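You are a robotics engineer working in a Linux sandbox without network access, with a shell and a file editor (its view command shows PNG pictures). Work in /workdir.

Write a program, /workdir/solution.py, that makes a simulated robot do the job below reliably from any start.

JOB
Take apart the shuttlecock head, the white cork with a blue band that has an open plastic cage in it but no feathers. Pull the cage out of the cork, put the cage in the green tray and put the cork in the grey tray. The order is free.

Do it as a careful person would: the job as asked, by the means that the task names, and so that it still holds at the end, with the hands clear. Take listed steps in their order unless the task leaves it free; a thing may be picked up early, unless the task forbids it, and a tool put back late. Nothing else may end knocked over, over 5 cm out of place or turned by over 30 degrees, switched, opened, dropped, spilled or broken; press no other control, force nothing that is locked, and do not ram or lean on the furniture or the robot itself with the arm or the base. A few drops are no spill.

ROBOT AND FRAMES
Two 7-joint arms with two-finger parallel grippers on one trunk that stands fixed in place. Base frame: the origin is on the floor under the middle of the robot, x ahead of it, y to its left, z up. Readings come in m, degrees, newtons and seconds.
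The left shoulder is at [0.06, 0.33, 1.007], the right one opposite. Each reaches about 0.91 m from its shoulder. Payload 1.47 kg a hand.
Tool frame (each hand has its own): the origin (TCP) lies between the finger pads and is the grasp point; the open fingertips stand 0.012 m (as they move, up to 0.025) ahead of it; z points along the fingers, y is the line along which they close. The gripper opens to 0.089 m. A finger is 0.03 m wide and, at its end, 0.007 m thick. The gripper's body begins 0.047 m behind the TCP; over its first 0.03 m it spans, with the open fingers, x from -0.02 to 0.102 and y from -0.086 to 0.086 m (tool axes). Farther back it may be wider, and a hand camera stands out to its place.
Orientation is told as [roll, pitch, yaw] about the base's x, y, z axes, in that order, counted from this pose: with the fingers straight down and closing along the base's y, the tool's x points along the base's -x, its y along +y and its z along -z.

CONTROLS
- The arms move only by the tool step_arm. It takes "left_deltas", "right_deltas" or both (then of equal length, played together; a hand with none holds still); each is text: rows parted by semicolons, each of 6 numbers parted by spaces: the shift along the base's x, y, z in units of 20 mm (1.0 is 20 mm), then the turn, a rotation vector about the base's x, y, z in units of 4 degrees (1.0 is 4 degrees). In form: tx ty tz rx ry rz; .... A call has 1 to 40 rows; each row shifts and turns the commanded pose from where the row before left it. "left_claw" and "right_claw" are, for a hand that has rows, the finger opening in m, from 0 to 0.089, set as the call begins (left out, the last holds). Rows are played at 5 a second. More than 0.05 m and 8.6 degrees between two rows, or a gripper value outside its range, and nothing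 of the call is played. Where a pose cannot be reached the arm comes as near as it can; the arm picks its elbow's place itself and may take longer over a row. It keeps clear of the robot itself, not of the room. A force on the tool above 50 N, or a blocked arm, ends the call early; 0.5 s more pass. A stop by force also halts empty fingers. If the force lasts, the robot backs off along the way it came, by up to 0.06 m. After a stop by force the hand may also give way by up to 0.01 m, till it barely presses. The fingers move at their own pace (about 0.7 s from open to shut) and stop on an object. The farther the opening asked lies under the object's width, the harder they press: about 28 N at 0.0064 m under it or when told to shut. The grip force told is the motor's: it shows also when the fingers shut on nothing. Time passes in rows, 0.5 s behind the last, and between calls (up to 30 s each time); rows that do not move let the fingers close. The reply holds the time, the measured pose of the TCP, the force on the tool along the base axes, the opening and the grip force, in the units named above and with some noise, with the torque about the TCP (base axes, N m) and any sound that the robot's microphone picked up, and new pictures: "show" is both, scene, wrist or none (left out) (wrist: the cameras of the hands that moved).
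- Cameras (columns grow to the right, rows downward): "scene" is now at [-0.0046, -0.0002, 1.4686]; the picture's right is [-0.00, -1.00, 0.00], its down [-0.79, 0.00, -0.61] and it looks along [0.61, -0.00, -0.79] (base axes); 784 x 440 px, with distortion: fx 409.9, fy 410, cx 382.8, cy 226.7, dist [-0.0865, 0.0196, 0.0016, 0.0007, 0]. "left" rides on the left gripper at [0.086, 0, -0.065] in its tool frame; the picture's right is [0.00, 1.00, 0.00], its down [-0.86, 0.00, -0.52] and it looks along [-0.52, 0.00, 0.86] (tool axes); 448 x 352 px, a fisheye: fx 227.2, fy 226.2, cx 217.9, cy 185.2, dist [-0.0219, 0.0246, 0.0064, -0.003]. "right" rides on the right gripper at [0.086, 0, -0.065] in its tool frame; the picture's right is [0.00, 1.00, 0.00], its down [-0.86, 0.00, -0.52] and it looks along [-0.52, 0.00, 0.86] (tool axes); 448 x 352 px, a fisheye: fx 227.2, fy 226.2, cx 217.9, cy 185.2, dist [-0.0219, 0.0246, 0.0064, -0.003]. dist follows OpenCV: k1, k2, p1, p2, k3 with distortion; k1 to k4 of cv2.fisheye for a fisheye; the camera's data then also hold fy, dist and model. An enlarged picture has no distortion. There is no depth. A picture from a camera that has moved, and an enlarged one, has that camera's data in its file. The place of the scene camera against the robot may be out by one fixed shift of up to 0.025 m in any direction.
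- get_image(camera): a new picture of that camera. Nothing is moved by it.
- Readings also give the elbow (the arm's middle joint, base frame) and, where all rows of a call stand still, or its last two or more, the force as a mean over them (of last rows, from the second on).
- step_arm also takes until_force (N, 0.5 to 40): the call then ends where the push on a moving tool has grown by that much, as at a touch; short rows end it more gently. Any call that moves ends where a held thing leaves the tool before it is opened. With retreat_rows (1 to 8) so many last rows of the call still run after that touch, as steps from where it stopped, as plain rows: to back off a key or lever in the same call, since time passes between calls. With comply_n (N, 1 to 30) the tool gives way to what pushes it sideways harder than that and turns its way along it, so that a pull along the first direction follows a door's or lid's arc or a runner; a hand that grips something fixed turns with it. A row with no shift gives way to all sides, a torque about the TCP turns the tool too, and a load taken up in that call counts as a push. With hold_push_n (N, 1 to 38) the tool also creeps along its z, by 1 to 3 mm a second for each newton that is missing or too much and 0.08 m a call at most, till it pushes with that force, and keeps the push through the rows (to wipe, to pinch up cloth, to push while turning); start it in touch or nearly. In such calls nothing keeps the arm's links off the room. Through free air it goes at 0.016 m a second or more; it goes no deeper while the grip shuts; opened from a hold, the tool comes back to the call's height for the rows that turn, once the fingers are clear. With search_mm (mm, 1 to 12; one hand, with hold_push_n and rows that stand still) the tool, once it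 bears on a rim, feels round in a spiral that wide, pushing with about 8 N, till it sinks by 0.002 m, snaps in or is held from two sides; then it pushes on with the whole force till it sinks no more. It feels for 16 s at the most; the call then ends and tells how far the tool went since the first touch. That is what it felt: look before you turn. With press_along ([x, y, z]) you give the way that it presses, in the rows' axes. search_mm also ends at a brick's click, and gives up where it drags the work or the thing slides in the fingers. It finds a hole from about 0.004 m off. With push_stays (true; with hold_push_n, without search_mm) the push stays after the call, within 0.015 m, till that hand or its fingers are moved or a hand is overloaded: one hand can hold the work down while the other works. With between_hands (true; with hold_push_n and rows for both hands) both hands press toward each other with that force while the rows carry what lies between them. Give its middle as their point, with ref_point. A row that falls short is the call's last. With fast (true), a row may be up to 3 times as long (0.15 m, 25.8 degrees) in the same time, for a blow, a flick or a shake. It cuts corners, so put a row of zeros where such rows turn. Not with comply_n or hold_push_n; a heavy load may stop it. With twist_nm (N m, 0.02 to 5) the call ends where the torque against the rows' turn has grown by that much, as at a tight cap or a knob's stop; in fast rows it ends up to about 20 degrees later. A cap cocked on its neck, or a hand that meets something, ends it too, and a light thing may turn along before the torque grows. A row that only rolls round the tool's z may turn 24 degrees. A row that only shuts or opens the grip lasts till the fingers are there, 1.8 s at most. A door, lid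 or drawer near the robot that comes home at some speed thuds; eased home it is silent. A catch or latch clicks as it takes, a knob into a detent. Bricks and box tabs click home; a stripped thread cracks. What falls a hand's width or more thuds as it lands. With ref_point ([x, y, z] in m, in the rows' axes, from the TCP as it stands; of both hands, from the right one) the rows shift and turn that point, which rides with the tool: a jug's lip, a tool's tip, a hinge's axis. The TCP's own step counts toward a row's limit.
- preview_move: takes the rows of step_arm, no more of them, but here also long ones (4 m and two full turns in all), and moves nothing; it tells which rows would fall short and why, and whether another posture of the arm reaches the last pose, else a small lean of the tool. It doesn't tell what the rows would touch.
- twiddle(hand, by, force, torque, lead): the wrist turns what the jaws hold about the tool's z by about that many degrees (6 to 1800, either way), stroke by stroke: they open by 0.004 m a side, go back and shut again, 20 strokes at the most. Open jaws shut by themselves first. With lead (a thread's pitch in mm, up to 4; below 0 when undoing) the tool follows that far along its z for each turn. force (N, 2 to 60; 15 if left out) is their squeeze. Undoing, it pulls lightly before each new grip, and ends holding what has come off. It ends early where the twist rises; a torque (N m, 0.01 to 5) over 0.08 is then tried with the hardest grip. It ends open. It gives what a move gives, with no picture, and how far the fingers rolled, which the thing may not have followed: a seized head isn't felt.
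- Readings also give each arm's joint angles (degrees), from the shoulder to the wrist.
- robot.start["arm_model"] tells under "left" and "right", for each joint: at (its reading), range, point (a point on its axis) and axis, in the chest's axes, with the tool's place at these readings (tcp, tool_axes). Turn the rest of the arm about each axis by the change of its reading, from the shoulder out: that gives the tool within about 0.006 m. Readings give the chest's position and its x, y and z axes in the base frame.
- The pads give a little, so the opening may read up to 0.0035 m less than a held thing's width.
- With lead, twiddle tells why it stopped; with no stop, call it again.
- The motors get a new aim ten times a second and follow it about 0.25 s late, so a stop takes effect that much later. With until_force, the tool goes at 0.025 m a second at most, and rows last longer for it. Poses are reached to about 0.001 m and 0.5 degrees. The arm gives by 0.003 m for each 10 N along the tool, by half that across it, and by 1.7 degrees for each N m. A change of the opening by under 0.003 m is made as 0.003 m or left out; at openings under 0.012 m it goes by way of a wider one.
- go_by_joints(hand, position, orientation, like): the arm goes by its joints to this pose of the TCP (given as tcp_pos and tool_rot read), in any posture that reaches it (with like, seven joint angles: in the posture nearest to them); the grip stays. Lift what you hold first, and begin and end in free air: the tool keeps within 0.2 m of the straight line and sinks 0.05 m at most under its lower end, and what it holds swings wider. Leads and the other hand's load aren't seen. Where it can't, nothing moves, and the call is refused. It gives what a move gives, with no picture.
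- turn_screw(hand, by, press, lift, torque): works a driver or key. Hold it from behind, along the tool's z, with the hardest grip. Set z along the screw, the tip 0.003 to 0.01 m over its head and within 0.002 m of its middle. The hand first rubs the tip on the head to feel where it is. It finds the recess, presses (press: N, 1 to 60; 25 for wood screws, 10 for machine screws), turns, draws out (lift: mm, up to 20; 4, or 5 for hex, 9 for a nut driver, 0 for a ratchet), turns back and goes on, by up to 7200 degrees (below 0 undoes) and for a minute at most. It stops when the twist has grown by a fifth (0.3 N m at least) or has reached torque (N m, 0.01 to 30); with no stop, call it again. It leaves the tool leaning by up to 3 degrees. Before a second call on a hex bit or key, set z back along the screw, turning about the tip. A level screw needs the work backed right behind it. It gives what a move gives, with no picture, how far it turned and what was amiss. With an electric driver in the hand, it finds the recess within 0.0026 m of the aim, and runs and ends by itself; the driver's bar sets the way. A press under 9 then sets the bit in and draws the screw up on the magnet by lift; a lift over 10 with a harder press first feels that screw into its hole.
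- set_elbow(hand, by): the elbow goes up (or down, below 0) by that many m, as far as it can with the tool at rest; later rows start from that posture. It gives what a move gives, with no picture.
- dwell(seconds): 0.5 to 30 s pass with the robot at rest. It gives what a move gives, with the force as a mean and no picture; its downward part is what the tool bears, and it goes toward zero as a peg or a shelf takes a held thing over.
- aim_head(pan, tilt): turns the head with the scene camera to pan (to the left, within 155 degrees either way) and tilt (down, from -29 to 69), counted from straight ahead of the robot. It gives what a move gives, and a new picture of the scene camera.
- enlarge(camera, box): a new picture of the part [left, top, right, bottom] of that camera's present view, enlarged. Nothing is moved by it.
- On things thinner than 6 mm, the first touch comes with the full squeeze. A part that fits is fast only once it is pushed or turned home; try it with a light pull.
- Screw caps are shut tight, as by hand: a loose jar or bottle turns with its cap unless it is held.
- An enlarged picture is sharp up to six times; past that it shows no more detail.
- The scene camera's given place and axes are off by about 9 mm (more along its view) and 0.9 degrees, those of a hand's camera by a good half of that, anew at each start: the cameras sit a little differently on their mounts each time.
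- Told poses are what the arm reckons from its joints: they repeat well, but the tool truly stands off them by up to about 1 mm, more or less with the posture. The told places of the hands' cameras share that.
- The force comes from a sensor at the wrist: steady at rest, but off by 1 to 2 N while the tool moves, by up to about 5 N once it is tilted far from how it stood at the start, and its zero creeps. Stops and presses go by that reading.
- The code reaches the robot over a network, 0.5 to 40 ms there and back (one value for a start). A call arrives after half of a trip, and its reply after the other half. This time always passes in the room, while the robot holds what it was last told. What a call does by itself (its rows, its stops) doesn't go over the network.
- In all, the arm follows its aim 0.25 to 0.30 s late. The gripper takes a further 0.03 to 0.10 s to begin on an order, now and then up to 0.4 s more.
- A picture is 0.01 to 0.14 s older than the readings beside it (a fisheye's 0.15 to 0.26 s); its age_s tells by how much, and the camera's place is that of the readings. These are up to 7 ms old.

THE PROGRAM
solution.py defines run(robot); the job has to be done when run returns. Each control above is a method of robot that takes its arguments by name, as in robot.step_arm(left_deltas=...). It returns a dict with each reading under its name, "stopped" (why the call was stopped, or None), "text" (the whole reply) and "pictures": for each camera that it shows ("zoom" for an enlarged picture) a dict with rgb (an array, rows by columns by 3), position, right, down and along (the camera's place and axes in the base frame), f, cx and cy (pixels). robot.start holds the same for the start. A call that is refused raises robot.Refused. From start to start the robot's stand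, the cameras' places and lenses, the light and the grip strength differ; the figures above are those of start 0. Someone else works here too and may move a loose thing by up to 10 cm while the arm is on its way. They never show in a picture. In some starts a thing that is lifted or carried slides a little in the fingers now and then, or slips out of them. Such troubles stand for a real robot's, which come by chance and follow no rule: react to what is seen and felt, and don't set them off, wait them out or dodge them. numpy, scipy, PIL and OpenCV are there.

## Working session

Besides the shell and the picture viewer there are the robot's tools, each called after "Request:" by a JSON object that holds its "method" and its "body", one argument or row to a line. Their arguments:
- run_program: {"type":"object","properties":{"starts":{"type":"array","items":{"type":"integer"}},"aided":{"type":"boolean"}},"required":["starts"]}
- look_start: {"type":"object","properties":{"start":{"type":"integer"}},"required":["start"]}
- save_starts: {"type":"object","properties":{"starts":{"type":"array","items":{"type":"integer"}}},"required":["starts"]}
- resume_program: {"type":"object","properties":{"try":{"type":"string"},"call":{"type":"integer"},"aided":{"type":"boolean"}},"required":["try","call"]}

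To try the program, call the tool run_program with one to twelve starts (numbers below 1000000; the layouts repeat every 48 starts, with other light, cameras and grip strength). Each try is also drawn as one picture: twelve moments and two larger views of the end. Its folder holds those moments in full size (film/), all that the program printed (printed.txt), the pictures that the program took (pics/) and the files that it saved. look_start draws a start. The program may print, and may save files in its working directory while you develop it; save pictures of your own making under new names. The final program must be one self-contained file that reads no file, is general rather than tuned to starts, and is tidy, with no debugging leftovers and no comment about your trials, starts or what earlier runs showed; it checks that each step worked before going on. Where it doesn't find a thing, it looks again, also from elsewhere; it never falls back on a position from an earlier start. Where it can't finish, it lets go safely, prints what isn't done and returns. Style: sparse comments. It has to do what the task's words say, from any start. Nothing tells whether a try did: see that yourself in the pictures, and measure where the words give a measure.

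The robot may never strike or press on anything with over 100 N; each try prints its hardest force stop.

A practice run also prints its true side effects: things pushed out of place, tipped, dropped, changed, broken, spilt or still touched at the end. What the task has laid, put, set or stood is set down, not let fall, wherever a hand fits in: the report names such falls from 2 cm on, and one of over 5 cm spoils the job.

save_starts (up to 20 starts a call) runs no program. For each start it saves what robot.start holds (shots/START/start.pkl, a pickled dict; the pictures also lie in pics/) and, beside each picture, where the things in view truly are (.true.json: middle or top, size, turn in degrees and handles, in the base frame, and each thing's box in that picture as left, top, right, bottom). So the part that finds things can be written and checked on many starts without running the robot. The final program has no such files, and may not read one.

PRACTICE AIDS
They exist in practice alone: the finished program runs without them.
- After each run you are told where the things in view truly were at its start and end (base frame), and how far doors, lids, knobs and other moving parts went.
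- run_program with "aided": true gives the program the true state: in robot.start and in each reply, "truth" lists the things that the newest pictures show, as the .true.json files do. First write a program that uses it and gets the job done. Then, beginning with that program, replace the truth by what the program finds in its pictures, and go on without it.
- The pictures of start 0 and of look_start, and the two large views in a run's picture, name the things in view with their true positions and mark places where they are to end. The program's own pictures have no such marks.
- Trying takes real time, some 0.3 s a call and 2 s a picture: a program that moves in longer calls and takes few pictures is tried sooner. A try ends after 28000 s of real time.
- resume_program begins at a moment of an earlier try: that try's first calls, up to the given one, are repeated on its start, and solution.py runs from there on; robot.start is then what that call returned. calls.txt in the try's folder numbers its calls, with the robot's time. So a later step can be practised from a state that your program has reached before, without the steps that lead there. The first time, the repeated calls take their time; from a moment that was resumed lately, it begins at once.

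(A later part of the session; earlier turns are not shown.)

```bash
cd /workdir && cat dev/p3.py
```

```text
class Pose(NamedTuple):
    tcp: np.ndarray
    azimuth: float
    tilt: float

    @property
    def axes(self):
        return tool_axes(self.azimuth, self.tilt)

    def shifted(self, by):
        return self._replace(tcp=self.tcp + by)


class Hand:
    """One arm: its newest readings, the pose it was sent to and what it holds."""

    def __init__(self, name, readings):
        self.name, self.readings = name, readings
        self.side = 1 if name == "left" else -1
        self.shoulder = np.add(readings["chest position"], readings["arm_model"][name]["point"][0])
        self.aim = tcp, axes = self.frame
        self.lens = readings["pictures"][name]
        self.eye, self.eye_axes = (self.lens["position"] - tcp) @ axes, axes.T @ camera_axes(self.lens)
        self.eye_error = np.zeros(3)
        self.load = None  # in tool axes
        self.load_width = 0.0
        self.fumbled = False
        self.wrist_at_rest = None

    @property
    def frame(self):
        turn = Rotation.from_euler("xyz", self.readings[f"{self.name}_tool_rot"], degrees=True)
        return np.array(self.readings[f"{self.name}_tcp_pos"]), turn.as_matrix() @ FINGERS_DOWN

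    @property
    def pose(self):
        return Pose(self.aim[0], *lean_of(self.aim[1]))

    @property
    def opening(self):
        return self.readings[f"{self.name}_gripper_width"]

    @property
    def force(self):
        return np.array(self.readings[f"{self.name}_force"])

    @property
    def wrist(self):
        return np.array(self.readings[f"{self.name}_joint angles"][4:])

    def extent(self):
        """Points on the fingers and on what they hold, in tool axes."""
        points = gripper_points(self.opening)
        return np.concatenate([points, self.load.surface()]) if self.load else points

    def depth_below(self, pose):
        return -(self.extent() @ pose.axes[2]).min()

    def stretch(self, tcp, axes):
        """How far from the shoulder the wrist has to be."""
        along = axes[..., 2]
        back = self.shoulder - tcp + WRIST_BEHIND * along
        aside = np.linalg.norm(np.cross(back, along), axis=-1)
        return np.hypot((back * along).sum(-1), aside - WRIST_ASIDE)

    def effort(self, pose):
        """Small for an easy pose, infinite for one that is out of reach."""
        stretch = self.stretch(pose.tcp, pose.axes)
        twist = abs(pose.azimuth - azimuth_of(pose.tcp - self.shoulder))
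        if stretch > FULL_STRETCH or twist > 135 - 0.8 * pose.tilt:
            return np.inf
        return max(stretch - EASY_STRETCH, 0) / 0.01 + (twist / 90) ** 2


class Rig:
    """The robot's controls in terms of poses and views."""

    def __init__(self, robot):
        self.robot = robot
        self.readings = dict(robot.start)
        self.hands = [Hand(name, self.readings) for name in ("right", "left")]
        self.scene = robot.start["pictures"]["scene"]
        self.scene_error = np.zeros(3)
        self.whites = {}
        self.popped = False

    def call(self, control, **arguments):
        reply = getattr(self.robot, control)(**arguments)
        self.readings.update(reply)
        self.popped |= "pop" in str(reply.get("heard", ""))
        stopped = reply["stopped"] or ""
        lost = []
        for hand in self.hands:
            told = f"{hand.name} hand" in stopped and "force" not in stopped
            if hand.load and (told or hand.opening < hand.load_width - 0.008):
                lost.append(hand.load.kind)
                hand.load, hand.fumbled = None, True
        if lost or stopped or control == "go_by_joints":
            for hand in self.hands:
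                hand.aim = hand.frame
        if lost:
            raise Setback(f"the {' and the '.join(lost)} slipped out of the grip")
        return reply

    def move(self, hand, goal, step=0.02, guard=None, loaded=False):
        """Go in a straight line; tells whether a force of guard newtons ended the move early."""
        start = hand.pose
        count = 1 + int(max(np.linalg.norm(goal.tcp - start.tcp) / step,
                            np.hypot(goal.azimuth - start.azimuth, goal.tilt - start.tilt) / 7))
        rows, (tcp, axes) = [], hand.aim
        for share in np.linspace(0, 1, count + 1)[1:]:
            pose = Pose(*(a + share * (b - a) for a, b in zip(start, goal)))
            turn = Rotation.from_matrix(pose.axes @ axes.T).as_rotvec(degrees=True)
            rows.append(" ".join(f"{v:.5f}" for v in (*(pose.tcp - tcp) / 0.02, *turn / 4)))
            tcp, axes = pose.tcp, pose.axes
        rows += ["0 0 0 0 0 0"] * 2
        for first in range(0, len(rows), 40):
            arguments = {f"{hand.name}_deltas": ";".join(rows[first:first + 40])}
            if guard:
                arguments["until_force"] = guard
            stopped = self.call("step_arm", **arguments)["stopped"]
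            if stopped:
                self.call("dwell", seconds=0.7)
                hand.aim = hand.frame
                if guard and "force" in stopped:
                    return True
                raise Setback(stopped)
        hand.aim = tcp, axes
        if not loaded and np.linalg.norm(hand.frame[0] - tcp) > 0.004:
            hand.aim = hand.frame
            if np.linalg.norm(hand.aim[0] - tcp) > 0.012:
                raise FellShort(f"the {hand.name} hand did not reach its goal")
        return False

    def settle(self, hand, goal):
        """Make up for what the hand stands off its goal."""
        if np.linalg.norm(hand.frame[0] - goal.tcp) > 0.001:
            hand.aim = hand.frame
            self.move(hand, goal, step=0.002)

    def set_opening(self, hand, opening):
        self.call("step_arm", **{f"{hand.name}_deltas": ";".join(["0 0 0 0 0 0"] * 3),
                                 f"{hand.name}_claw": float(min(opening, 0.088))})

    def grip(self, hand, part, width):
        self.set_opening(hand, 0.0)
        if abs(hand.opening - width) > 0.0065:
            hand.fumbled = True
            raise Setback(f"the {hand.name} hand missed the {part.kind}")
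        hand.load, hand.load_width = part.seen_from(*hand.frame), hand.opening

    def release(self, hand, by):
        hand.load = None
        self.set_opening(hand, hand.opening + by)

    def aim_head(self, pan, tilt):
        self.scene = self.call("aim_head", pan=pan, tilt=tilt)["pictures"]["scene"]

    def look(self, hand, target, radius, see_load=False):
        """An enlarged view of the target by a hand's camera, or by the head's for no hand."""
        if hand:
            tcp, axes = hand.frame
            lens, eye, eye_axes = hand.lens, tcp + axes @ hand.eye, axes @ hand.eye_axes
            error = axes @ hand.eye_error
        else:
            lens, eye, eye_axes = self.scene, self.scene["position"], camera_axes(self.scene)
            error = self.scene_error
        local = (target - eye + error) @ eye_axes
        angle = np.arctan2(np.linalg.norm(local[:2]), local[2])
        offset = unit(local[:2]) * (angle if hand else np.tan(angle)) * lens["f"]
        size = np.array(lens["rgb"].shape[1::-1])
        half = lens["f"] * np.arctan(radius / np.linalg.norm(local)) * (1 if hand else size / size[1])
        half = np.minimum(half, size / 2)
        middle = np.clip(offset + [lens["cx"], lens["cy"]], half, size - half)
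        picture = self.call("enlarge", camera=hand.name if hand else "scene",
                            box=[int(v) for v in (*(middle - half), *(middle + half))])
        picture = picture["pictures"]["zoom"]
        if hand not in self.whites:
            self.whites[hand] = colour_cast(picture)
        view = View(picture, picture["position"] - error, self.whites[hand])
        if hand and not see_load:
            for side in (1, -1):
                finger = finger_points(hand.opening - 0.002) * [1.1, side, 1] + [0, 0, 0.001]
                view.hide(tcp + finger[finger[:, 2] > -0.04] @ axes.T)
            if hand.load:
                view.hide(hand.load.carried_by(tcp, axes).surface(0.005))
        return view


def grasp_pose(part, grip, tilt, level):
    """The pose that takes the grip with the fingers' lowest corner just over the level."""
    azimuth = wrap(azimuth_of(part.axis) + grip.turn)
    axes = tool_axes(azimuth, tilt)
    corner = part.origin + grip.at * part.axis
    corner = corner - FINGER_HALF_WIDTH * max(1 - tilt / 40, 0) * direction(azimuth)
    corner[2] = max(level + 0.0025, corner[2] - 0.017)
    return Pose(corner + axes @ [FINGER_HALF_WIDTH, 0, -tip_ahead(grip.width)], azimuth, tilt)


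class Job:
    def __init__(self, robot):
        self.rig = Rig(robot)
        self.trays = [Tray("grey", "cork", np.array([0.040, 0.0625]), 0.030),
                      Tray("green", "cage", np.array([0.055, 0.075]), 0.035)]
        self.hand_for = {}
        self.table = USUAL_TABLE_HEIGHT
        self.table_estimates = []
        self.first_survey = None
        self.last_seen = {}
        self.failed_grips = []
        self.ready = self.apart = False

    # Getting about

    def travel(self, hand, goal, clearance=CARRY_HEIGHT):
        """Go to the goal with the fingers and their load clear of what is on the table."""
        def raised(pose):
            lack = self.table + clearance + hand.depth_below(pose) - pose.tcp[2]
            return pose.shifted(max(lack, 0) * UP)

        if raised(hand.pose).tcp[2] > hand.pose.tcp[2] + 0.003:
            self.rig.move(hand, raised(hand.pose), step=0.008)
        self.rig.move(hand, raised(goal), step=0.015 if hand.load else 0.03)

    def lower(self, hand, goal, slow=0.012):
        """Go down to the goal, feeling the way; gives how far over it something was touched."""
        if hand.pose.tcp[2] > goal.tcp[2] + slow:
            if self.rig.move(hand, goal.shifted(slow * UP), 0.004, TOUCH_FORCE):
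                return hand.pose.tcp[2] - goal.tcp[2]
        if self.rig.move(hand, goal, 0.0015, TOUCH_FORCE):
            return hand.pose.tcp[2] - goal.tcp[2]
        return None

    @staticmethod
    def rest_pose(hand):
        return Pose(hand.shoulder + [0.54, 0.12 * hand.side, -0.05], -10.0 * hand.side, 40.0)

    def park(self, *hands):
        for hand in hands:
            rest, parked_before = self.rest_pose(hand), hand.wrist_at_rest is not None
            if parked_before and np.linalg.norm(hand.pose.tcp - rest.tcp) > 0.01:
                with suppress(FellShort):
                    self.travel(hand, rest, 0.06)
            if not parked_before or abs(hand.wrist - hand.wrist_at_rest).max() > 30:
                angles = Rotation.from_matrix(rest.axes @ FINGERS_DOWN).as_euler("xyz", degrees=True)
                self.rig.call("go_by_joints", hand=hand.name, position=rest.tcp.tolist(),
                              orientation=angles.tolist(), like=[-30, 15, 30, 110, 0, 50, -20])
                hand.wrist_at_rest = hand.wrist
            if not hand.load and abs(hand.opening - REST_OPENING) > 0.004:
                self.rig.set_opening(hand, REST_OPENING)

    def let_go(self, hand):
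        """Open a hand and draw it back along its fingers, so that none of them hooks the cage."""
        self.rig.release(hand, 0.02)
        self.rig.move(hand, hand.pose.shifted(-0.04 * hand.pose.axes[:, 2]), step=0.008)

    def other(self, hand):
        return next(h for h in self.rig.hands if h is not hand)

    # Seeing

    def prepare(self):
        self.park(*self.rig.hands)
        self.rig.aim_head(0, 45)
        for hand in self.rig.hands:
            self.calibrate(hand)
        self.first_survey = self.survey()
        for tray in self.trays:
            self.find_tray(tray, self.first_survey, depth=0.05)
        self.table = np.mean([tray.middle[2] for tray in self.trays])
        from_right = sorted(self.trays, key=lambda tray: tray.middle[1])
        self.hand_for = {tray.takes: hand for tray, hand in zip(from_right, self.rig.hands)}
        errors = []
        for tray in self.trays:
            errors.append(self.inspect(tray, 0.13, depth=0.035) - tray.middle)
            tray.count_before = len(tray.contents)
        for tray in self.trays:
            self.note_table(tray.middle[2])
        self.rig.scene_error += np.mean(errors, axis=0)
        self.ready = True

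    def calibrate(self, hand):
        """Find where the hand's camera truly sits from how it sees the fingers."""
        for _ in range(3):
            tcp, axes = hand.frame
            view = self.rig.look(hand, tcp + 0.012 * axes[:, 2], 0.055)
            shift, contrast = finger_shift(view, tcp, axes, hand.opening)
            if contrast > 0.3:
                hand.eye_error += shift
                return
            self.rig.move(hand, hand.pose.shifted([0.03, -0.08 * hand.side, 0]))
        raise Setback(f"the {hand.name} camera does not show its fingers")

    def note_table(self, height):
        self.table_estimates.append(height)
        self.table = np.mean(self.table_estimates)

    def level_at(self, point, kind=None):
        """What a part there rests on; in its own tray a cork is only sought on top of the others."""
        for tray in self.trays:
            if tray.inset(point) > 0:
                return self.table + (0.021 if kind == tray.takes == "cork" else TRAY_FLOOR)
        return self.table

    def within_reach(self, point):
        return min(np.linalg.norm(point - hand.shoulder) for hand in self.rig.hands) < 0.97

    def survey(self):
        self.park(*(hand for hand in self.rig.hands if not hand.load))
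        return [self.rig.look(None, [0.7, y, USUAL_TABLE_HEIGHT] - self.rig.scene_error, 0.21)
                for y in (-0.2, 0.2)]

    def find_tray(self, tray, views, depth=0.0):
        spots = [tray.spot(view, view.on_level(np.array(view.grey.shape[::-1]) / 2, self.table), 0.25)
                 for view in views]
        for value, near in sorted(spots, key=lambda spot: -spot[0]):
            if value > 0.25 and tray.fit(self.rig.look(None, near, 0.11), near, 90, depth):
                return
        raise Setback(f"the {tray.colour} tray was not found")

    def inspect(self, tray, height, depth=0.0):
        """Measure a tray and its contents from above; gives where it had been expected."""
        hand = self.hand_for[tray.takes]
        for _ in range(3):
            expected = tray.middle
            over = min((Pose(expected + [-0.01 - 0.001 * tilt, 0, height], azimuth, tilt)
                        for tilt in (0, 15, 30, 40) for azimuth in (0, -20 * hand.side)),
                       key=lambda pose: hand.effort(pose) + pose.tilt / 15 + abs(pose.azimuth) / 40)
            self.travel(hand, over)
            view = self.rig.look(hand, expected + 0.02 * UP, 0.125)
            if not tray.fit(view, expected, 25, depth):
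                self.travel(hand, over.shifted([-0.02, 0.22 * hand.side, 0.03]))
                self.find_tray(tray, self.survey(), depth)
            elif depth or flat_distance(tray.middle, expected) < 0.015:
                tray.read_contents(view)
< truncated lines 338-362 >
...iddle) + (self.level_at(spot) > self.table))
        distinct = []
        for spot in filter(self.within_reach, spots):
            if all(flat_distance(spot, known) > 0.035 for known in distinct):
                distinct.append(spot)
        for spot in distinct[:8]:
            view = self.rig.look(None, spot, 0.09)
            part = self.recognise(view, kind, spot, 0.04)
            if part:
                return part, view
        sweep = [self.work_spot() + [x, y, 0] for x in (0.12, -0.04) for y in (0, 0.18, -0.18)]
        for spot in distinct[:2] + [middle] + sweep:
            hand = min(self.rig.hands, key=lambda h: np.linalg.norm(h.shoulder - spot))
            azimuth = azimuth_of(spot - hand.shoulder)
            pose = Pose(np.append(spot[:2], self.table + 0.11) - 0.07 * direction(azimuth), azimuth, 45)
            if np.isfinite(hand.effort(pose)):
                self.park(self.other(hand))
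                self.travel(hand, pose)
                view = self.rig.look(hand, np.append(spot[:2], self.table), 0.13)
                part = self.recognise(view, kind, spot, 0.13)
                if part:
                    return part, view
        raise Setback(f"the {kind} was not found")

    def measure_load(self, hand):
        """Correct where the load sits in the fingers; tells whether it showed."""
        held = hand.load.carried_by(*hand.frame)
        seen = fit_held(self.rig.look(hand, held.origin + 0.015 * held.axis, 0.05, True), held)
        if seen:
            hand.load = seen.seen_from(*hand.frame)
        return seen is not None

    # Picking up and laying down

    def work_spot(self):
        """The point on the table between the trays, where both hands reach well."""
        middle = np.mean([tray.middle for tray in self.trays], axis=0)
        spots = np.array([[middle[0] + x, middle[1] + y, self.table]
                          for x in np.arange(-0.02, 0.12, 0.01) for y in np.arange(-0.06, 0.07, 0.01)])
        room = np.min([-tray.inset(spots) for tray in self.trays], axis=0)
        stretch = np.max([hand.stretch(spots + 0.03 * UP, tool_axes(-90 * hand.side, 62))
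                          for hand in self.rig.hands], axis=0)
        merit = (np.minimum(room, 0.11) - 3 * np.maximum(stretch - EASY_STRETCH, 0)
                 - 0.2 * flat_distance(spots, middle + [0.04, 0, 0]))
        return spots[merit.argmax()]

    def grasp_cost(self, hand, part, grip, tilt, things):
        pose = grasp_pose(part, grip, tilt, self.level_at(part.origin, part.kind))
        points = pose.tcp + gripper_points(grip.opening) @ pose.axes.T
        gap = min(tray.wall_gap(points).min() for tray in self.trays)
        if len(things):
            gap = min(gap, cKDTree(things).query(points)[0].min() - 0.004)
        failures = sum(0.5 + 2 * (tried == grip) for by, tried in self.failed_grips if by is hand)
        return hand.effort(pose) + grip.cost + max(0.006 - gap, 0) / 0.001 + failures

    def best_grasp(self, part, things, extra_cost):
        options = [(self.grasp_cost(hand, part, grip, tilt, things) + extra_cost(hand, grip, tilt),
                    hand, grip, tilt)
                   for hand in self.rig.hands for grip in GRIPS[part.kind]
                   for tilt in (0, 15, 30, 45, 56)]
        cost, *grasp = min(options, key=lambda option: option[0])
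        if not np.isfinite(cost):
            raise Setback(f"the {part.kind} is out of reach")
        return grasp

    def pick(self, part, hand, grip, tilt):
        """Look at the part from just above it until it is where it was planned for, and take it."""
        self.park(self.other(hand))
        self.failed_grips.append((hand, grip))
        pose = grasp_pose(part, grip, tilt, self.level_at(part.origin, part.kind))
        self.travel(hand, pose.shifted(0.05 * UP), 0.05)
        self.rig.set_opening(hand, grip.opening)
        for _ in range(3):
            middle = part.surface().mean(0)
            view = self.rig.look(hand, middle, 0.07)
            seen = self.recognise(view, part.kind, middle, 0.04, 0.006 if part.kind == "head" else 0)
            if seen is None:
                raise Setback(f"the {part.kind} is no longer where it was seen")
            if abs(seen.axis[2]) > 0.97:
                seen = seen._replace(axis=direction(azimuth_of(part.axis), 0.99 * slope_of(seen.axis)))
            if seen.kind == "head":
                self.note_table(seen.surface()[:, 2].min() + self.table - self.level_at(middle))
            self.last_seen[part.kind] = seen.origin
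            part, planned = seen, pose
            pose = grasp_pose(part, grip, tilt, self.level_at(part.origin, part.kind))
            if abs(pose.azimuth - planned.azimuth) > 35:
                raise Setback(f"the {part.kind} has turned")
            self.rig.move(hand, pose.shifted(0.045 * UP), step=0.01)
            if flat_distance(pose.tcp, planned.tcp) < 0.012:
                break
        self.rig.settle(hand, pose.shifted(0.045 * UP))
        early = self.lower(hand, pose)
        if early is not None:
            self.rig.move(hand, hand.pose.shifted(0.003 * UP))
            if early > 0.003:
                raise Setback(f"something is in the way of the fingers at the {part.kind}")
        self.rig.grip(hand, part, grip.width)
        self.failed_grips.clear()

    def laying_pose(self, hand, load, azimuth, tilt):
        """The pose in which the load, given in tool axes, rests on the work spot."""
        points = load.surface() @ tool_axes(azimuth, tilt).T
        foot = np.append((points.min(0) + points.max(0))[:2] / 2, points[:, 2].min())
        return Pose(self.work_spot() - foot, azimuth, tilt)

    def put_down(self, hand):
        """Go down until the load or the fingers are on what is below, and let go."""
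        fingers = hand.pose.tcp + gripper_points(hand.opening) @ hand.pose.axes.T
        drop = fingers[:, 2].min() - self.level_at(hand.pose.tcp) - 0.003
        if drop > 0.002:
            self.lower(hand, hand.pose.shifted(-drop * UP))
        self.let_go(hand)

    def lay_down(self, hand, azimuth):
        self.last_seen[hand.load.kind] = self.work_spot()
        with suppress(FellShort):
            self.travel(hand, self.laying_pose(hand, hand.load, azimuth, hand.pose.tilt))
        self.put_down(hand)

    def take(self, kind, taker, serves):
        """Pick a part up with the taker in a grip that serves, or else lay it where that is easy."""
        part, view = self.find(kind)
        things = other_things(view, self.table, part)
        if abs(part.axis[2]) > 0.97:
            azimuth = azimuth_of(part.origin - taker.shoulder)
            part = part._replace(axis=direction(azimuth, 0.99 * slope_of(part.axis)))
        easy = -60 * taker.side + 180 * (kind == "cage")

        def best_turn(hand, grip, tilt):
            pose = grasp_pose(part, grip, tilt, self.level_at(part.origin, part.kind))
            load = part.seen_from(pose.tcp, pose.axes)
            return min((hand.effort(self.laying_pose(hand, load, azimuth, tilt))
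                        + (wrap(azimuth - grip.turn - easy) / 45) ** 2, azimuth)
                       for azimuth in range(-120, 121, 15))

        def extra_cost(hand, grip, tilt):
            if hand is taker and serves(grip, tilt):
                return abs(tilt - (45 if kind == "head" else 15)) / 25
            return 5 + best_turn(hand, grip, tilt)[0] + abs(tilt - 40) / 60

        hand, grip, tilt = self.best_grasp(part, things, extra_cost)
        self.pick(part, hand, grip, tilt)
        if hand is not taker or not serves(grip, tilt):
            self.lay_down(hand, best_turn(hand, grip, tilt)[1])

    # The job's steps

    def present(self, holder):
        """Hold the head over the work spot, with the cage toward the other hand."""
        self.travel(holder, holder.pose)
        self.measure_load(holder)
        head = holder.load
        tilt = np.clip(90 - np.degrees(np.arctan2(head.axis[0], head.axis[2])) / 2, 50, 72)
        azimuth = -90 * holder.side - azimuth_of(tool_axes(0, tilt) @ head.axis)
        place = self.work_spot()
        self.last_seen = dict.fromkeys(PROFILE, place)
        self.travel(holder, Pose(place - tool_axes(azimuth, tilt) @ head.origin, azimuth, tilt))

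    def pull_apart(self, holder, puller):
        def ring_grip():
            head = holder.load.carried_by(*holder.frame)
            tcp = head.origin + (RING_START - 0.012 + tip_ahead(2 * RING_RADIUS)) * head.axis
            return head, Pose(tcp, azimuth_of(-head.axis), 90 - slope_of(head.axis))

        head, pose = ring_grip()
        self.rig.set_opening(puller, 0.07)
        self.travel(puller, pose.shifted(0.045 * head.axis))
        seen = self.measure_load(holder)
        head, pose = ring_grip()
        if not seen or not 40 < pose.tilt < 85:
            raise Setback("the head has shifted in the fingers")
        self.rig.move(puller, pose.shifted(0.025 * head.axis), step=0.008)
        self.rig.settle(puller, pose.shifted(0.025 * head.axis))
        if self.rig.move(puller, pose, 0.004, TOUCH_FORCE):
            raise Setback("the fingers bumped on their way to the cage")
        self.rig.grip(puller, head, 2 * RING_RADIUS)
        slack = puller.force
        for distance in (0.035, 0.05, 0.065, 0.08):
            stuck = self.rig.move(puller, pose.shifted(distance * head.axis), 0.003, 40, loaded=True)
            pull = np.linalg.norm(puller.force - slack)
            if pull < 5:
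                self.note_apart()
                return
            if stuck or pull > 38:
                break
        self.rig.move(puller, pose, step=0.005, loaded=True)
        self.let_go(puller)
        raise Setback("the cage did not come out")

    def note_apart(self):
        self.apart = True
        for kind, hand in self.hand_for.items():
            if hand.load:
                hand.load = hand.load._replace(kind=kind)

    def take_apart(self):
        holder, puller = self.hand_for["cork"], self.hand_for["cage"]
        self.clear_hands()
        self.take("head", holder, lambda grip, tilt: grip in PULLING_GRIPS and tilt >= 45)
        if holder.load:
            self.present(holder)
            self.rig.popped = False
            try:
                self.pull_apart(holder, puller)
            finally:
                if self.rig.popped:
                    self.note_apart()

    def placing_pose(self, hand, tray):
        """The pose that sets the load on the tray's floor with the most room around the fingers."""
        load = hand.load.surface()
        points = np.concatenate([load, gripper_points(hand.opening + 0.008)])
        middle = (load.min(0) + load.max(0)) / 2

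        def placed(trials):
            axes = tool_axes(trials[:, 2], trials[:, 3])
            offsets = points @ axes.transpose(0, 2, 1)
            tcp = tray.middle + trials[:, :2] @ tray.axes - axes @ middle
            tcp[:, 2] = self.table + TRAY_FLOOR + 0.0015 - offsets[..., 2].min(1)
            return tcp, axes, tcp[:, None] + offsets

        def merit(trials):
            tcp, axes, at = placed(trials)
            return (np.minimum(tray.room(at).min(1), 0.015)
                    - np.maximum(hand.stretch(tcp, axes) - EASY_STRETCH, 0) / 3
                    - 2e-6 * (trials[:, 3] - 30) ** 2 - 3e-7 * trials[:, 2] ** 2)

        best, _ = maximise(merit, [0, 0, 0, 20], [*(tray.half - 0.015), 60, 20], 8, 6000)
        return Pose(placed(best[None])[0][0], *best[2:])

    def place(self, hand, tray):
        self.last_seen[tray.takes] = (hand.pose.tcp + tray.middle) / 2
        self.inspect(tray, 0.078)
        self.last_seen[tray.takes] = tray.middle
        if tray.takes == "cork":
            self.measure_load(hand)
        pose = self.placing_pose(hand, tray)
        above = pose.shifted((tray.height + 0.008) * UP)
        self.rig.move(hand, above, step=0.01)
        self.rig.settle(hand, above)
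        early = self.lower(hand, pose)
        if early is not None and early > 0.015 and tray.bumps < 2:
            tray.bumps += 1
            self.rig.move(hand, above, step=0.008)
            raise Setback(f"something is in the way in the {tray.colour} tray")
        self.rig.release(hand, 0.008)
        self.rig.move(hand, above.shifted(0.01 * UP), step=0.006)

    def serve(self, tray):
        """Do the next thing that gets the tray's part into it, and count what it holds."""
        hand = self.hand_for[tray.takes]
        if hand.load:
            self.place(hand, tray)
        self.travel(hand, hand.pose, 0.05)
        self.rig.set_opening(hand, 0.07)
        self.inspect(tray, 0.13)
        tray.served = len(tray.contents) > tray.count_before

    def sort_parts(self):
        for hand in self.rig.hands:
            if hand.load and self.hand_for[hand.load.kind] is not hand:
                self.lay_down(hand, hand.pose.azimuth)
        waiting = [tray for tray in self.trays[::-1] if not tray.served]
        for tray in sorted(waiting, key=lambda tray: self.hand_for[tray.takes].load is None):
            self.serve(tray)
        for tray in waiting:
            if not tray.served:
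                self.take(tray.takes, self.hand_for[tray.takes], lambda grip, tilt: True)
                break

    def next_step(self):
        self.free_fingers()
        if not self.ready:
            self.prepare()
        elif not self.apart:
            self.take_apart()
        else:
            self.sort_parts()

    def undone(self):
        steps = [] if self.apart else ["the cage is still in the cork"]
        return steps + [f"the {tray.takes} is not in the {tray.colour} tray"
                        for tray in self.trays if not tray.served]

    def free_fingers(self):
        """Set down whatever the fingers may have caught after a miss or a slip."""
        for hand in self.rig.hands:
            if hand.fumbled:
                hand.fumbled = False
                self.rig.call("dwell", seconds=0.7)
                if hand.opening > 0.0005:
                    self.put_down(hand)

    def clear_hands(self):
        """Get both hands empty and out of the way."""
        self.free_fingers()
        for hand in sorted(self.rig.hands[::-1], key=lambda hand: hand.load is not None):
            if flat_distance(hand.pose.tcp, self.other(hand).pose.tcp) < 0.15 and not self.apart:
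                self.let_go(hand)
            elif hand.load:
                self.lay_down(hand, hand.pose.azimuth)
            self.park(hand)


def run(robot):
    def attempt(step):
        try:
            step()
        except (Setback, robot.Refused) as trouble:
            print("Setback:", trouble)
            return False
        return True

    job = Job(robot)
    for _ in range(20):
        attempt(job.next_step)
        if not job.undone():
            break
    for _ in range(3):
        if attempt(job.clear_hands):
            break
    print("Not done: " + "; ".join(job.undone()) if job.undone() else "Done.")
```

```bash
cd /workdir && sed -n 330,368p dev/p3.py; cat dev/wrap.py dev/fault2.py dev/lg.sh dev/build.sh dev/rp.py dev/ed.py
```

```text
                       key=lambda pose: hand.effort(pose) + pose.tilt / 15 + abs(pose.azimuth) / 40)
            self.travel(hand, over)
            view = self.rig.look(hand, expected + 0.02 * UP, 0.125)
            if not tray.fit(view, expected, 25, depth):
                self.travel(hand, over.shifted([-0.02, 0.22 * hand.side, 0.03]))
                self.find_tray(tray, self.survey(), depth)
            elif depth or flat_distance(tray.middle, expected) < 0.015:
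                tray.read_contents(view)
                return expected
        raise Setback(f"the {tray.colour} tray could not be measured")

    def recognise(self, view, kind, near, reach, depth=0.0):
        """The clearest part of this kind in the view, within reach of the given place."""
        def at_home(point):
            return any(tray.takes == kind and tray.inset(point) > 0 for tray in self.trays)

        spots = busy_spots(view, self.table) if kind == "cage" else tinted_spots(view, self.table, kind)
        spots = sorted((spot for spot in spots if flat_distance(spot, near) < reach),
                       key=lambda spot: flat_distance(spot, near))
        fits = filter(None, (fit_part(view, kind, spot, self.level_at(spot, kind), depth)
                             for spot in spots[:4]))
        fits = [(clearness, part) for clearness, part in fits
                if not at_home(part.surface().mean(0)) or kind == "cork" and part.axis[2] > -0.5]
        return max(fits, key=lambda fit: fit[0], default=(0, None))[1]

    def find(self, kind):
        """Search the table with the head's camera, then with the hands'; gives part and view."""
        middle = self.last_seen.get(kind, self.work_spot())
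        spots = []
        for view, earlier in zip(self.survey(), self.first_survey):
            spots += (tinted_spots(view, self.table, kind) if kind == "head"
                      else busy_spots(view, self.table, earlier))
        spots.sort(key=lambda spot: flat_distance(spot, middle) + (self.level_at(spot) > self.table))
        distinct = []
        for spot in filter(self.within_reach, spots):
            if all(flat_distance(spot, known) > 0.035 for known in distinct):
                distinct.append(spot)
        for spot in distinct[:8]:
            view = self.rig.look(None, spot, 0.09)


# ---------------- development wrapper ----------------
_run = run
JOB = []
def run(robot):
    import json, time, functools, traceback
    np.set_printoptions(precision=4, suppress=True, linewidth=200)
    log = open('log.txt', 'w'); L = []; state = dict(robot.start); n = [0]; stack = []
    def w(*a): print(*a, file=log); log.flush()
    def short(a):
        if isinstance(a, Hand): return a.name
        if isinstance(a, Tray): return f'<{a.colour} {a.middle} {a.turn:.1f} n={len(a.contents)}>'
        if isinstance(a, (View, Job, Rig)) or callable(a): return '.'
        if isinstance(a, (tuple, list)): return '(' + ' '.join(short(x) for x in a) + ')'
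        if isinstance(a, np.ndarray) and a.size > 9: return f'arr{a.shape}'
        if isinstance(a, float): return f'{a:.4f}'
        return str(a)
    def traced(f, pre):
        @functools.wraps(f)
        def g(*a, **k):
            if pre: w('>', f.__name__, *[short(x) for x in a])
            stack.append((f.__name__, a))
            try: r = f(*a, **k)
            except Setback as e:
                w('! SETBACK in', f.__name__, e); raise
            finally: stack.pop()
            if r is not None: w('<', f.__name__, *[short(x) for x in a], '=>', short(r))
            return r
        return g
    for name in 'prepare calibrate find_tray inspect find pick lay_down put_down take present pull_apart place serve let_go note_table'.split():
        setattr(Job, name, traced(getattr(Job, name), True))
    for name in 'recognise measure_load best_grasp placing_pose lower travel'.split():
        setattr(Job, name, traced(getattr(Job, name), False))
    Tray.fit = traced(Tray.fit, False); Tray.spot = traced(Tray.spot, False)
    for name in 'finger_shift fit_marks fit_part fit_held'.split(): globals()[name] = traced(globals()[name], False)
    _look = Rig.look
    def look(self, *a, **k):
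        v = _look(self, *a, **k)
        L[-1].update(place=v.place.tolist(), table=float(JOB[0].table) if JOB else None)
        if v.visible.min() < 0.5: cv2.imwrite(f'vis{len(L)-1}.png', np.uint8(v.visible * 255))
        return v
    Rig.look = look
    _init = Job.__init__
    def init(self, robot):
        _init(self, robot); JOB.append(self)
    Job.__init__ = init
    class Proxy:
        start = robot.start; Refused = robot.Refused
        def __getattr__(self, name):
            def call(**k):
                r = FAULT(robot, name, k, stack, state, w) if 'FAULT' in globals() else None
                if r is None: r = getattr(robot, name)(**k)
                state.update(r); n[0] += 1
                if name == 'enlarge':
                    L.append(dict(tag=k['camera'] + ':' + stack[-1][0], truth=r.get('truth'), pics=['zoom'], state={a: b for a, b in state.items() if a.startswith(('left_', 'right_'))}))
                    w(f'  #{n[0]} pic{len(L)-1}', k, [(t['name'], t['centre'], t['tilt']) for t in r.get('truth') or [] if t['name'] in ('head cork', 'stalk frame')])
                else:
                    hs = [h for h in ('left', 'right') if h + '_deltas' in k or k.get('hand') == h]
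                    w(f'  #{n[0]}', name, r.get('t'), *[(h[0], r[h + '_tcp_pos'], r[h + '_tool_rot'], r[h + '_force'], r[h + '_gripper_width'], [round(q) for q in r[h + '_joint angles']]) for h in hs])
                    if r['stopped'] or 'heard' in r['text']: w('  KEYS', repr(r['stopped']), {a: r[a] for a in r if not a.startswith(('left_', 'right_', 'chest', 'head ')) and a not in ('text', 'pictures', 'truth', 'stopped')})
                    for l in r['text'].split('\n'):
                        if not l.startswith(('left_', 'right_', 't:', 'chest', 'head pan')) and 'joints allow' not in l: w('  >>', l)
                return r
            return call
    t0 = time.process_time()
    try: _run(Proxy())
    finally:
        w('cpu', time.process_time() - t0); json.dump(L, open('log.json', 'w'))


# ---------------- fault injection: stale beliefs, as if a thing had been moved ----------------
_G = dict(rng=None, done=set())
def _off(lo=0.03):
    r = _G['rng']; return direction(r.uniform(0, 360)) * r.uniform(lo, 0.10)
_find, _inspect, _prep = Job.find, Job.inspect, Job.prepare
def find(self, kind):
    part, view = _find(self, kind)
    if kind not in _G['done']:
        _G['done'].add(kind); o = _off(0.015); o[0] = -abs(o[0])
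        print('MOVED', kind, o.round(2)); part = part._replace(origin=part.origin + o); view.place = view.place + o
    return part, view
def inspect(self, tray, height, depth=0.0):
    key = (tray.colour, height, depth)
    if key not in _G['done'] and (height < 0.1 or _G['rng'].random() < 0.5):
        o = _off(0.015); print('MOVED', tray.colour, height, o.round(2)); tray.middle = tray.middle + o
    _G['done'].add(key)
    return _inspect(self, tray, height, depth)
def prepare(self):
    if _G['rng'] is None: _G['rng'] = np.random.default_rng(int(self.rig.scene['rgb'].sum()))
    _prep(self)
Job.find, Job.inspect, Job.prepare = find, inspect, prepare
# lg.sh run from-pattern count
grep -v "fit_band\|fit_marks\|^< spot\|^< fit_part\|note_table\|^ \[\|KEYS\|^< recognise.*None" runs/$1/log.txt | awk -v p="$2" 'f||$0~p{f=1;print}' | head -$3 | sed "s/'camera': //; s/, 'box': [^}]*//; s/head cork/ck/; s/stalk frame/cg/; s/, / /g; s/step_arm/s/" | cut -c1-200
cd /workdir/dev; cat p1.py p2.py p3.py > v.py; cat v.py "$@" > ../solution.py; python3 -c "import sys; sys.path.insert(0,'..'); import solution"
from data import *
from v import *
import os,time
np.set_printoptions(precision=3,suppress=True,linewidth=170)
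def views(run):
    L=load(run)
    for i,e in enumerate(L):
        def mk(e=e,i=i):
            v=View(e['pic'],np.array(e['place']),colour_cast([x for x in L if x['cam']==e['cam']][0]['pic']))
            f=f'{run}/vis{i}.png'
            if os.path.exists(f): v.visible=np.float32(cv2.imread(f,0)>127)
            return v
        e['view']=mk; e['i']=i
    return L
def sub(s, a, b):
    assert s.count(a) == 1, (s.count(a), a)
    return s.replace(a, b)
def between(s, a, b, new):
    i = s.index(a); j = s.index(b, i)
    return s[:i] + new + s[j:]
```

```bash
cd /workdir && for s in 107 108 109; do echo == $s; head -c 5000 runs/014_start$s/printed.txt; done
```

```text
== 107
MOVED grey 0.13 [0.02 0.08 0.  ]
MOVED green 0.13 [-0.03 -0.04  0.  ]
MOVED head [-0.1   0.01  0.  ]
Setback: the head is no longer where it was seen
MOVED green 0.078 [-0.08  0.03  0.  ]
Setback: the green tray could not be measured
Setback: the green tray could not be measured
Setback: the green tray could not be measured
Setback: the green tray could not be measured
Setback: the green tray could not be measured
Setback: the green tray could not be measured
Setback: the green tray could not be measured
Setback: the green tray could not be measured
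Setback: the green tray could not be measured
Setback: the green tray could not be measured
Setback: the green tray could not be measured
Setback: the green tray could not be measured
Setback: the green tray could not be measured
Setback: the green tray could not be measured
Setback: the green tray could not be measured
Setback: the green tray could not be measured
Setback: the green tray could not be measured
Not done: the cork is not in the grey tray; the cage is not in the green tray
== 108
MOVED grey 0.13 [ 0.08 -0.05  0.  ]
MOVED green 0.13 [ 0.01 -0.06  0.  ]
MOVED head [-0.02 -0.02  0.  ]
Setback: the head is no longer where it was seen
Setback: the head is no longer where it was seen
Setback: the head is no longer where it was seen
Setback: the head is no longer where it was seen
Setback: the head is no longer where it was seen
Setback: the head is no longer where it was seen
Setback: the head is no longer where it was seen
Setback: the head is no longer where it was seen
Setback: the head is no longer where it was seen
Setback: the head is no longer where it was seen
Setback: the head is no longer where it was seen
Setback: the head is no longer where it was seen
Setback: the head is no longer where it was seen
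Setback: the head is no longer where it was seen
Setback: the head is no longer where it was seen
Setback: the head is no longer where it was seen
Setback: the head is no longer where it was seen
Setback: the head is no longer where it was seen
Setback: the head is no longer where it was seen
Not done: the cage is still in the cork; the cork is not in the grey tray; the cage is not in the green tray
== 109
MOVED grey 0.13 [0.06 0.06 0.  ]
MOVED head [-0.09 -0.    0.  ]
Setback: the head is no longer where it was seen
MOVED green 0.078 [ 0.06 -0.04  0.  ]
Setback: the green tray could not be measured
Setback: the green tray could not be measured
Setback: the green tray could not be measured
Setback: the green tray could not be measured
Setback: the green tray could not be measured
Setback: the green tray could not be measured
Setback: the green tray could not be measured
Setback: the green tray could not be measured
Setback: the green tray could not be measured
Setback: the green tray could not be measured
Setback: the green tray could not be measured
Setback: the green tray could not be measured
Setback: the green tray could not be measured
Setback: the green tray could not be measured
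Setback: the green tray could not be measured
Setback: the green tray could not be measured
Setback: the green tray could not be measured
Not done: the cork is not in the grey tray; the cage is not in the green tray
```

```bash
cd /workdir && grep -n "^< fit \|^> inspect\|^< inspect\|^< spot\|^> find_tray\|note_table" runs/014_start108/log.txt | head -40 | cut -c1-200; echo; grep -n "^< fit \|^> inspect\|^< inspect\|^< spot\|^> find_tray\|note_table" runs/014_start109/log.txt | head -60 | cut -c1-200
```

```text
19:> find_tray . <grey None 0.0 n=0> (. .)
20:< spot <grey None 0.0 n=0> . [ 0.7006 -0.2063  0.74  ] 0.2500 => (0.6068 [ 0.6895 -0.1841  0.74  ])
21:< spot <grey None 0.0 n=0> . [0.7007 0.2097 0.74  ] 0.2500 => (0.4228 [0.4958 0.3762 0.74  ])
23:< fit <grey [ 0.6756 -0.1822  0.7557] 0.2 n=0> . [ 0.6895 -0.1841  0.74  ] 90 0.0500 => True
24:> find_tray . <green None 0.0 n=0> (. .)
25:< spot <green None 0.0 n=0> . [ 0.7006 -0.2063  0.74  ] 0.2500 => (0.0125 [ 0.4548 -0.4606  0.74  ])
26:< spot <green None 0.0 n=0> . [0.7007 0.2097 0.74  ] 0.2500 => (0.7722 [0.6735 0.2046 0.74  ])
28:< fit <green [0.6538 0.1971 0.7593] -0.0 n=0> . [0.6735 0.2046 0.74  ] 90 0.0500 => True
29:> inspect . <grey [ 0.6756 -0.1822  0.7557] 0.2 n=0> 0.1300
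32:< fit <grey [ 0.6973 -0.2     0.7405] -0.1 n=0> . [ 0.7568 -0.2349  0.7557] 25 0.0350 => True
33:< inspect . <grey [ 0.6973 -0.2     0.7405] -0.1 n=2> 0.1300 => [ 0.7568 -0.2349  0.7557]
34:> inspect . <green [0.6538 0.1971 0.7593] -0.0 n=0> 0.1300
37:< fit <green [0.6695 0.1805 0.75  ] 0.0 n=0> . [0.6596 0.1341 0.7593] 25 0.0350 => True
38:< inspect . <green [0.6695 0.1805 0.75  ] 0.0 n=1> 0.1300 => [0.6596 0.1341 0.7593]
39:> note_table . 0.7405
40:> note_table . 0.7500

19:> find_tray . <grey None 0.0 n=0> (. .)
20:< spot <grey None 0.0 n=0> . [ 0.7021 -0.2062  0.74  ] 0.2500 => (0.4775 [ 0.6371 -0.1841  0.74  ])
21:< spot <grey None 0.0 n=0> . [0.7025 0.2104 0.74  ] 0.2500 => (0.4051 [0.6006 0.251  0.74  ])
23:< fit <grey [ 0.6281 -0.1862  0.7589] -0.1 n=0> . [ 0.6371 -0.1841  0.74  ] 90 0.0500 => True
24:> find_tray . <green None 0.0 n=0> (. .)
25:< spot <green None 0.0 n=0> . [ 0.7021 -0.2062  0.74  ] 0.2500 => (0.0129 [ 0.4676 -0.4263  0.74  ])
26:< spot <green None 0.0 n=0> . [0.7025 0.2104 0.74  ] 0.2500 => (0.7230 [0.6252 0.1982 0.74  ])
28:< fit <green [0.6157 0.1959 0.7508] 0.0 n=0> . [0.6252 0.1982 0.74  ] 90 0.0500 => True
29:> inspect . <grey [ 0.6281 -0.1862  0.7589] -0.1 n=0> 0.1300
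32:< fit <grey [ 0.6485 -0.1757  0.7274] -0.4 n=0> . [ 0.6859 -0.1214  0.7589] 25 0.0350 => True
33:< inspect . <grey [ 0.6485 -0.1757  0.7274] -0.4 n=2> 0.1300 => [ 0.6859 -0.1214  0.7589]
34:> inspect . <green [0.6157 0.1959 0.7508] 0.0 n=0> 0.1300
37:< fit <green [0.6199 0.1815 0.7503] -0.4 n=0> . [0.6157 0.1959 0.7508] 25 0.0350 => True
38:< inspect . <green [0.6199 0.1815 0.7503] -0.4 n=1> 0.1300 => [0.6157 0.1959 0.7508]
39:> note_table . 0.7274
40:> note_table . 0.7503
79:> note_table . 0.7453
85:> note_table . 0.7457
115:> inspect . <green [0.6199 0.1815 0.7503] -0.4 n=1> 0.0780
118:< fit <green [0.6768 0.1395 0.7503] -0.4 n=1> . [0.6768 0.1395 0.7503] 25 0.0000 => False
122:> find_tray . <green [0.6768 0.1395 0.7503] -0.4 n=1> (. .) 0.0000
123:< spot <green [0.6768 0.1395 0.7503] -0.4 n=1> . [ 0.6684 -0.2355  0.7422] 0.2500 => (0.0153 [ 0.5982 -0.0414  0.7422])
124:< spot <green [0.6768 0.1395 0.7503] -0.4 n=1> . [0.6688 0.1709 0.7422] 0.2500 => (0.7799 [0.5929 0.1573 0.7422])
126:< fit <green [0.5926 0.1584 0.7422] -0.2 n=1> . [0.5929 0.1573 0.7422] 90 0.0000 => True
129:< fit <green [0.6166 0.1881 0.7422] 0.4 n=1> . [0.5926 0.1584 0.7422] 25 0.0000 => True
132:< fit <green [0.6166 0.1881 0.7422] 0.4 n=1> . [0.6166 0.1881 0.7422] 25 0.0000 => False
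136:> find_tray . <green [0.6166 0.1881 0.7422] 0.4 n=1> (. .) 0.0000
137:< spot <green [0.6166 0.1881 0.7422] 0.4 n=1> . [ 0.6684 -0.2355  0.7422] 0.2500 => (0.0149 [ 0.5432 -0.0101  0.7422])
138:< spot <green [0.6166 0.1881 0.7422] 0.4 n=1> . [0.6688 0.1709 0.7422] 0.2500 => (0.7618 [0.5941 0.1576 0.7422])
140:< fit <green [0.5928 0.1584 0.7422] -0.2 n=1> . [0.5941 0.1576 0.7422] 90 0.0000 => True
146:> inspect . <green [0.5928 0.1584 0.7422] -0.2 n=1> 0.0780
149:< fit <green [0.6173 0.1881 0.7422] -0.1 n=1> . [0.5928 0.1584 0.7422] 25 0.0000 => True
152:< fit <green [0.6173 0.1881 0.7422] -0.1 n=1> . [0.6173 0.1881 0.7422] 25 0.0000 => False
156:> find_tray . <green [0.6173 0.1881 0.7422] -0.1 n=1> (. .) 0.0000
157:< spot <green [0.6173 0.1881 0.7422] -0.1 n=1> . [ 0.6684 -0.2355  0.7422] 0.2500 => (0.0125 [ 0.4261 -0.4909  0.7422])
158:< spot <green [0.6173 0.1881 0.7422] -0.1 n=1> . [0.6688 0.1709 0.7422] 0.2500 => (0.7725 [0.5932 0.1568 0.7422])
160:< fit <green [0.5928 0.1585 0.7422] -0.1 n=1> . [0.5932 0.1568 0.7422] 90 0.0000 => True
163:< fit <green [0.6202 0.1881 0.7422] -0.1 n=1> . [0.5928 0.1585 0.7422] 25 0.0000 => True
169:> inspect . <green [0.6202 0.1881 0.7422] -0.1 n=1> 0.0780
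172:< fit <green [0.6202 0.1881 0.7422] -0.1 n=1> . [0.6202 0.1881 0.7422] 25 0.0000 => False
176:> find_tray . <green [0.6202 0.1881 0.7422] -0.1 n=1> (. .) 0.0000
177:< spot <green [0.6202 0.1881 0.7422] -0.1 n=1> . [ 0.6684 -0.2355  0.7422] 0.2500 => (0.0308 [ 0.392  -0.1164  0.7422])
178:< spot <green [0.6202 0.1881 0.7422] -0.1 n=1> . [0.6688 0.1709 0.7422] 0.2500 => (0.7543 [0.594  0.1572 0.7422])
180:< fit <green [0.5928 0.1584 0.7422] -0.2 n=1> . [0.594  0.1572 0.7422] 90 0.0000 => True
183:< fit <green [0.6176 0.1882 0.7422] 0.0 n=1> . [0.5928 0.1584 0.7422] 25 0.0000 => True
186:< fit <green [0.6176 0.1882 0.7422] 0.0 n=1> . [0.6176 0.1882 0.7422] 25 0.0000 => False
190:> find_tray . <green [0.6176 0.1882 0.7422] 0.0 n=1> (. .) 0.0000
191:< spot <green [0.6176 0.1882 0.7422] 0.0 n=1> . [ 0.6684 -0.2355  0.7422] 0.2500 => (0.0308 [ 0.3912 -0.0647  0.7422])
192:< spot <green [0.6176 0.1882 0.7422] 0.0 n=1> . [0.6688 0.1709 0.7422] 0.2500 => (0.7575 [0.593  0.1563 0.7422])
194:< fit <green [0.5926 0.1584 0.7422] -0.2 n=1> . [0.593  0.1563 0.7422] 90 0.0000 => True
200:> inspect . <green [0.5926 0.1584 0.7422] -0.2 n=1> 0.0780
203:< fit <green [0.62   0.1878 0.7422] 0.2 n=1> . [0.5926 0.1584 0.7422] 25 0.0000 => True
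206:< fit <green [0.62   0.1878 0.7422] 0.2 n=1> . [0.62   0.1878 0.7422] 25 0.0000 => False
210:> find_tray . <green [0.62   0.1878 0.7422] 0.2 n=1> (. .) 0.0000
211:< spot <green [0.62   0.1878 0.7422] 0.2 n=1> . [ 0.6684 -0.2355  0.7422] 0.2500 => (0.0312 [ 0.3757 -0.0731  0.7422])
212:< spot <green [0.62   0.1878 0.7422] 0.2 n=1> . [0.6688 0.1709 0.7422] 0.2500 => (0.7689 [0.5927 0.1568 0.7422])
214:< fit <green [0.5932 0.1583 0.7422] -0.0 n=1> . [0.5927 0.1568 0.7422] 90 0.0000 => True
217:< fit <green [0.6177 0.1884 0.7422] 0.0 n=1> . [0.5932 0.1583 0.7422] 25 0.0000 => True
223:> inspect . <green [0.6177 0.1884 0.7422] 0.0 n=1> 0.0780
226:< fit <green [0.6177 0.1884 0.7422] 0.0 n=1> . [0.6177 0.1884 0.7422] 25 0.0000 => False
```

```bash
cd /workdir && python3 - <<'E'
import re,glob,numpy as np
np.set_printoptions(precision=1,suppress=True)
def v(s): return np.array(s.split(),float)
for r in sorted(glob.glob('runs/00[789]_*')):
    try: L=[l for l in open(r+'/log.txt') if l.startswith('< inspect')][:2]
    except: continue
    e=[];z=[]
    for l in L:
        a=re.findall(r'\[([^\]]*)\]',l); e.append(v(a[-1])-v(a[0])); z.append(v(a[0])[2])
    if len(e)==2: print(r, e[0]*1e3,e[1]*1e3, round(np.linalg.norm((e[0]-e[1])[:2])*1e3,1), (np.array(z)-.75)*1e3)
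E
```

```text
runs/008_start101 [ 4.8 -7.6 16.4] [  0.3 -10.4  15. ] 5.3 [-2.4  0.6]
runs/008_start102 [ 1.3 25.9 12.3] [-8.4 24.6 26. ] 9.8 [1.5 1.2]
runs/008_start103 [ 7.9 -2.2 17.7] [ 4.1 -3.3 15.9] 4.0 [-2.5  1.3]
runs/009_start104 [-1.9  0.2 14.9] [ 6.2 -1.3  6.6] 8.2 [-1.4  0.3]
runs/009_start105 [ 6.1  7.  17.2] [ 4.7  6.5 16.8] 1.5 [-0.2  0.5]
runs/009_start106 [-19.4 -23.   18.8] [-14.1 -23.7  10.6] 5.3 [-1.4  0.4]
runs/009_start107 [22.4  0.7  8. ] [ 5.8  3.6 16.8] 16.9 [-1.8  2.2]
runs/009_start108 [-2.4 16.4 -3.6] [-16.4  16.2   9.6] 14.0 [-1.9  0.3]
runs/009_start109 [-8.6 15.  12.6] [-10.2  11.8   7.5] 3.6 [-4.3  0.3]
runs/009_start110 [ 5.3 -2.2 31.5] [ 1.5 -3.6 28.1] 4.0 [-2.8 -0.4]
runs/009_start111 [-7.8 10.  19.9] [-12.3   6.7  22. ] 5.6 [0.6 0.4]
runs/009_start112 [  6.6 -13.1  11.5] [-2.3 -9.4 12.3] 9.6 [-1.2  0.2]
runs/009_start113 [-18.1  21.    5.3] [-22.6  20.1  12.8] 4.6 [1.8 2. ]
runs/009_start114 [-16.5  -8.6  35.9] [-16.1 -11.4  29. ] 2.8 [-2.4  1.3]
runs/009_start115 [-29.8  16.7   8.2] [-25.5  16.3   9.6] 4.3 [1.6 1. ]
```

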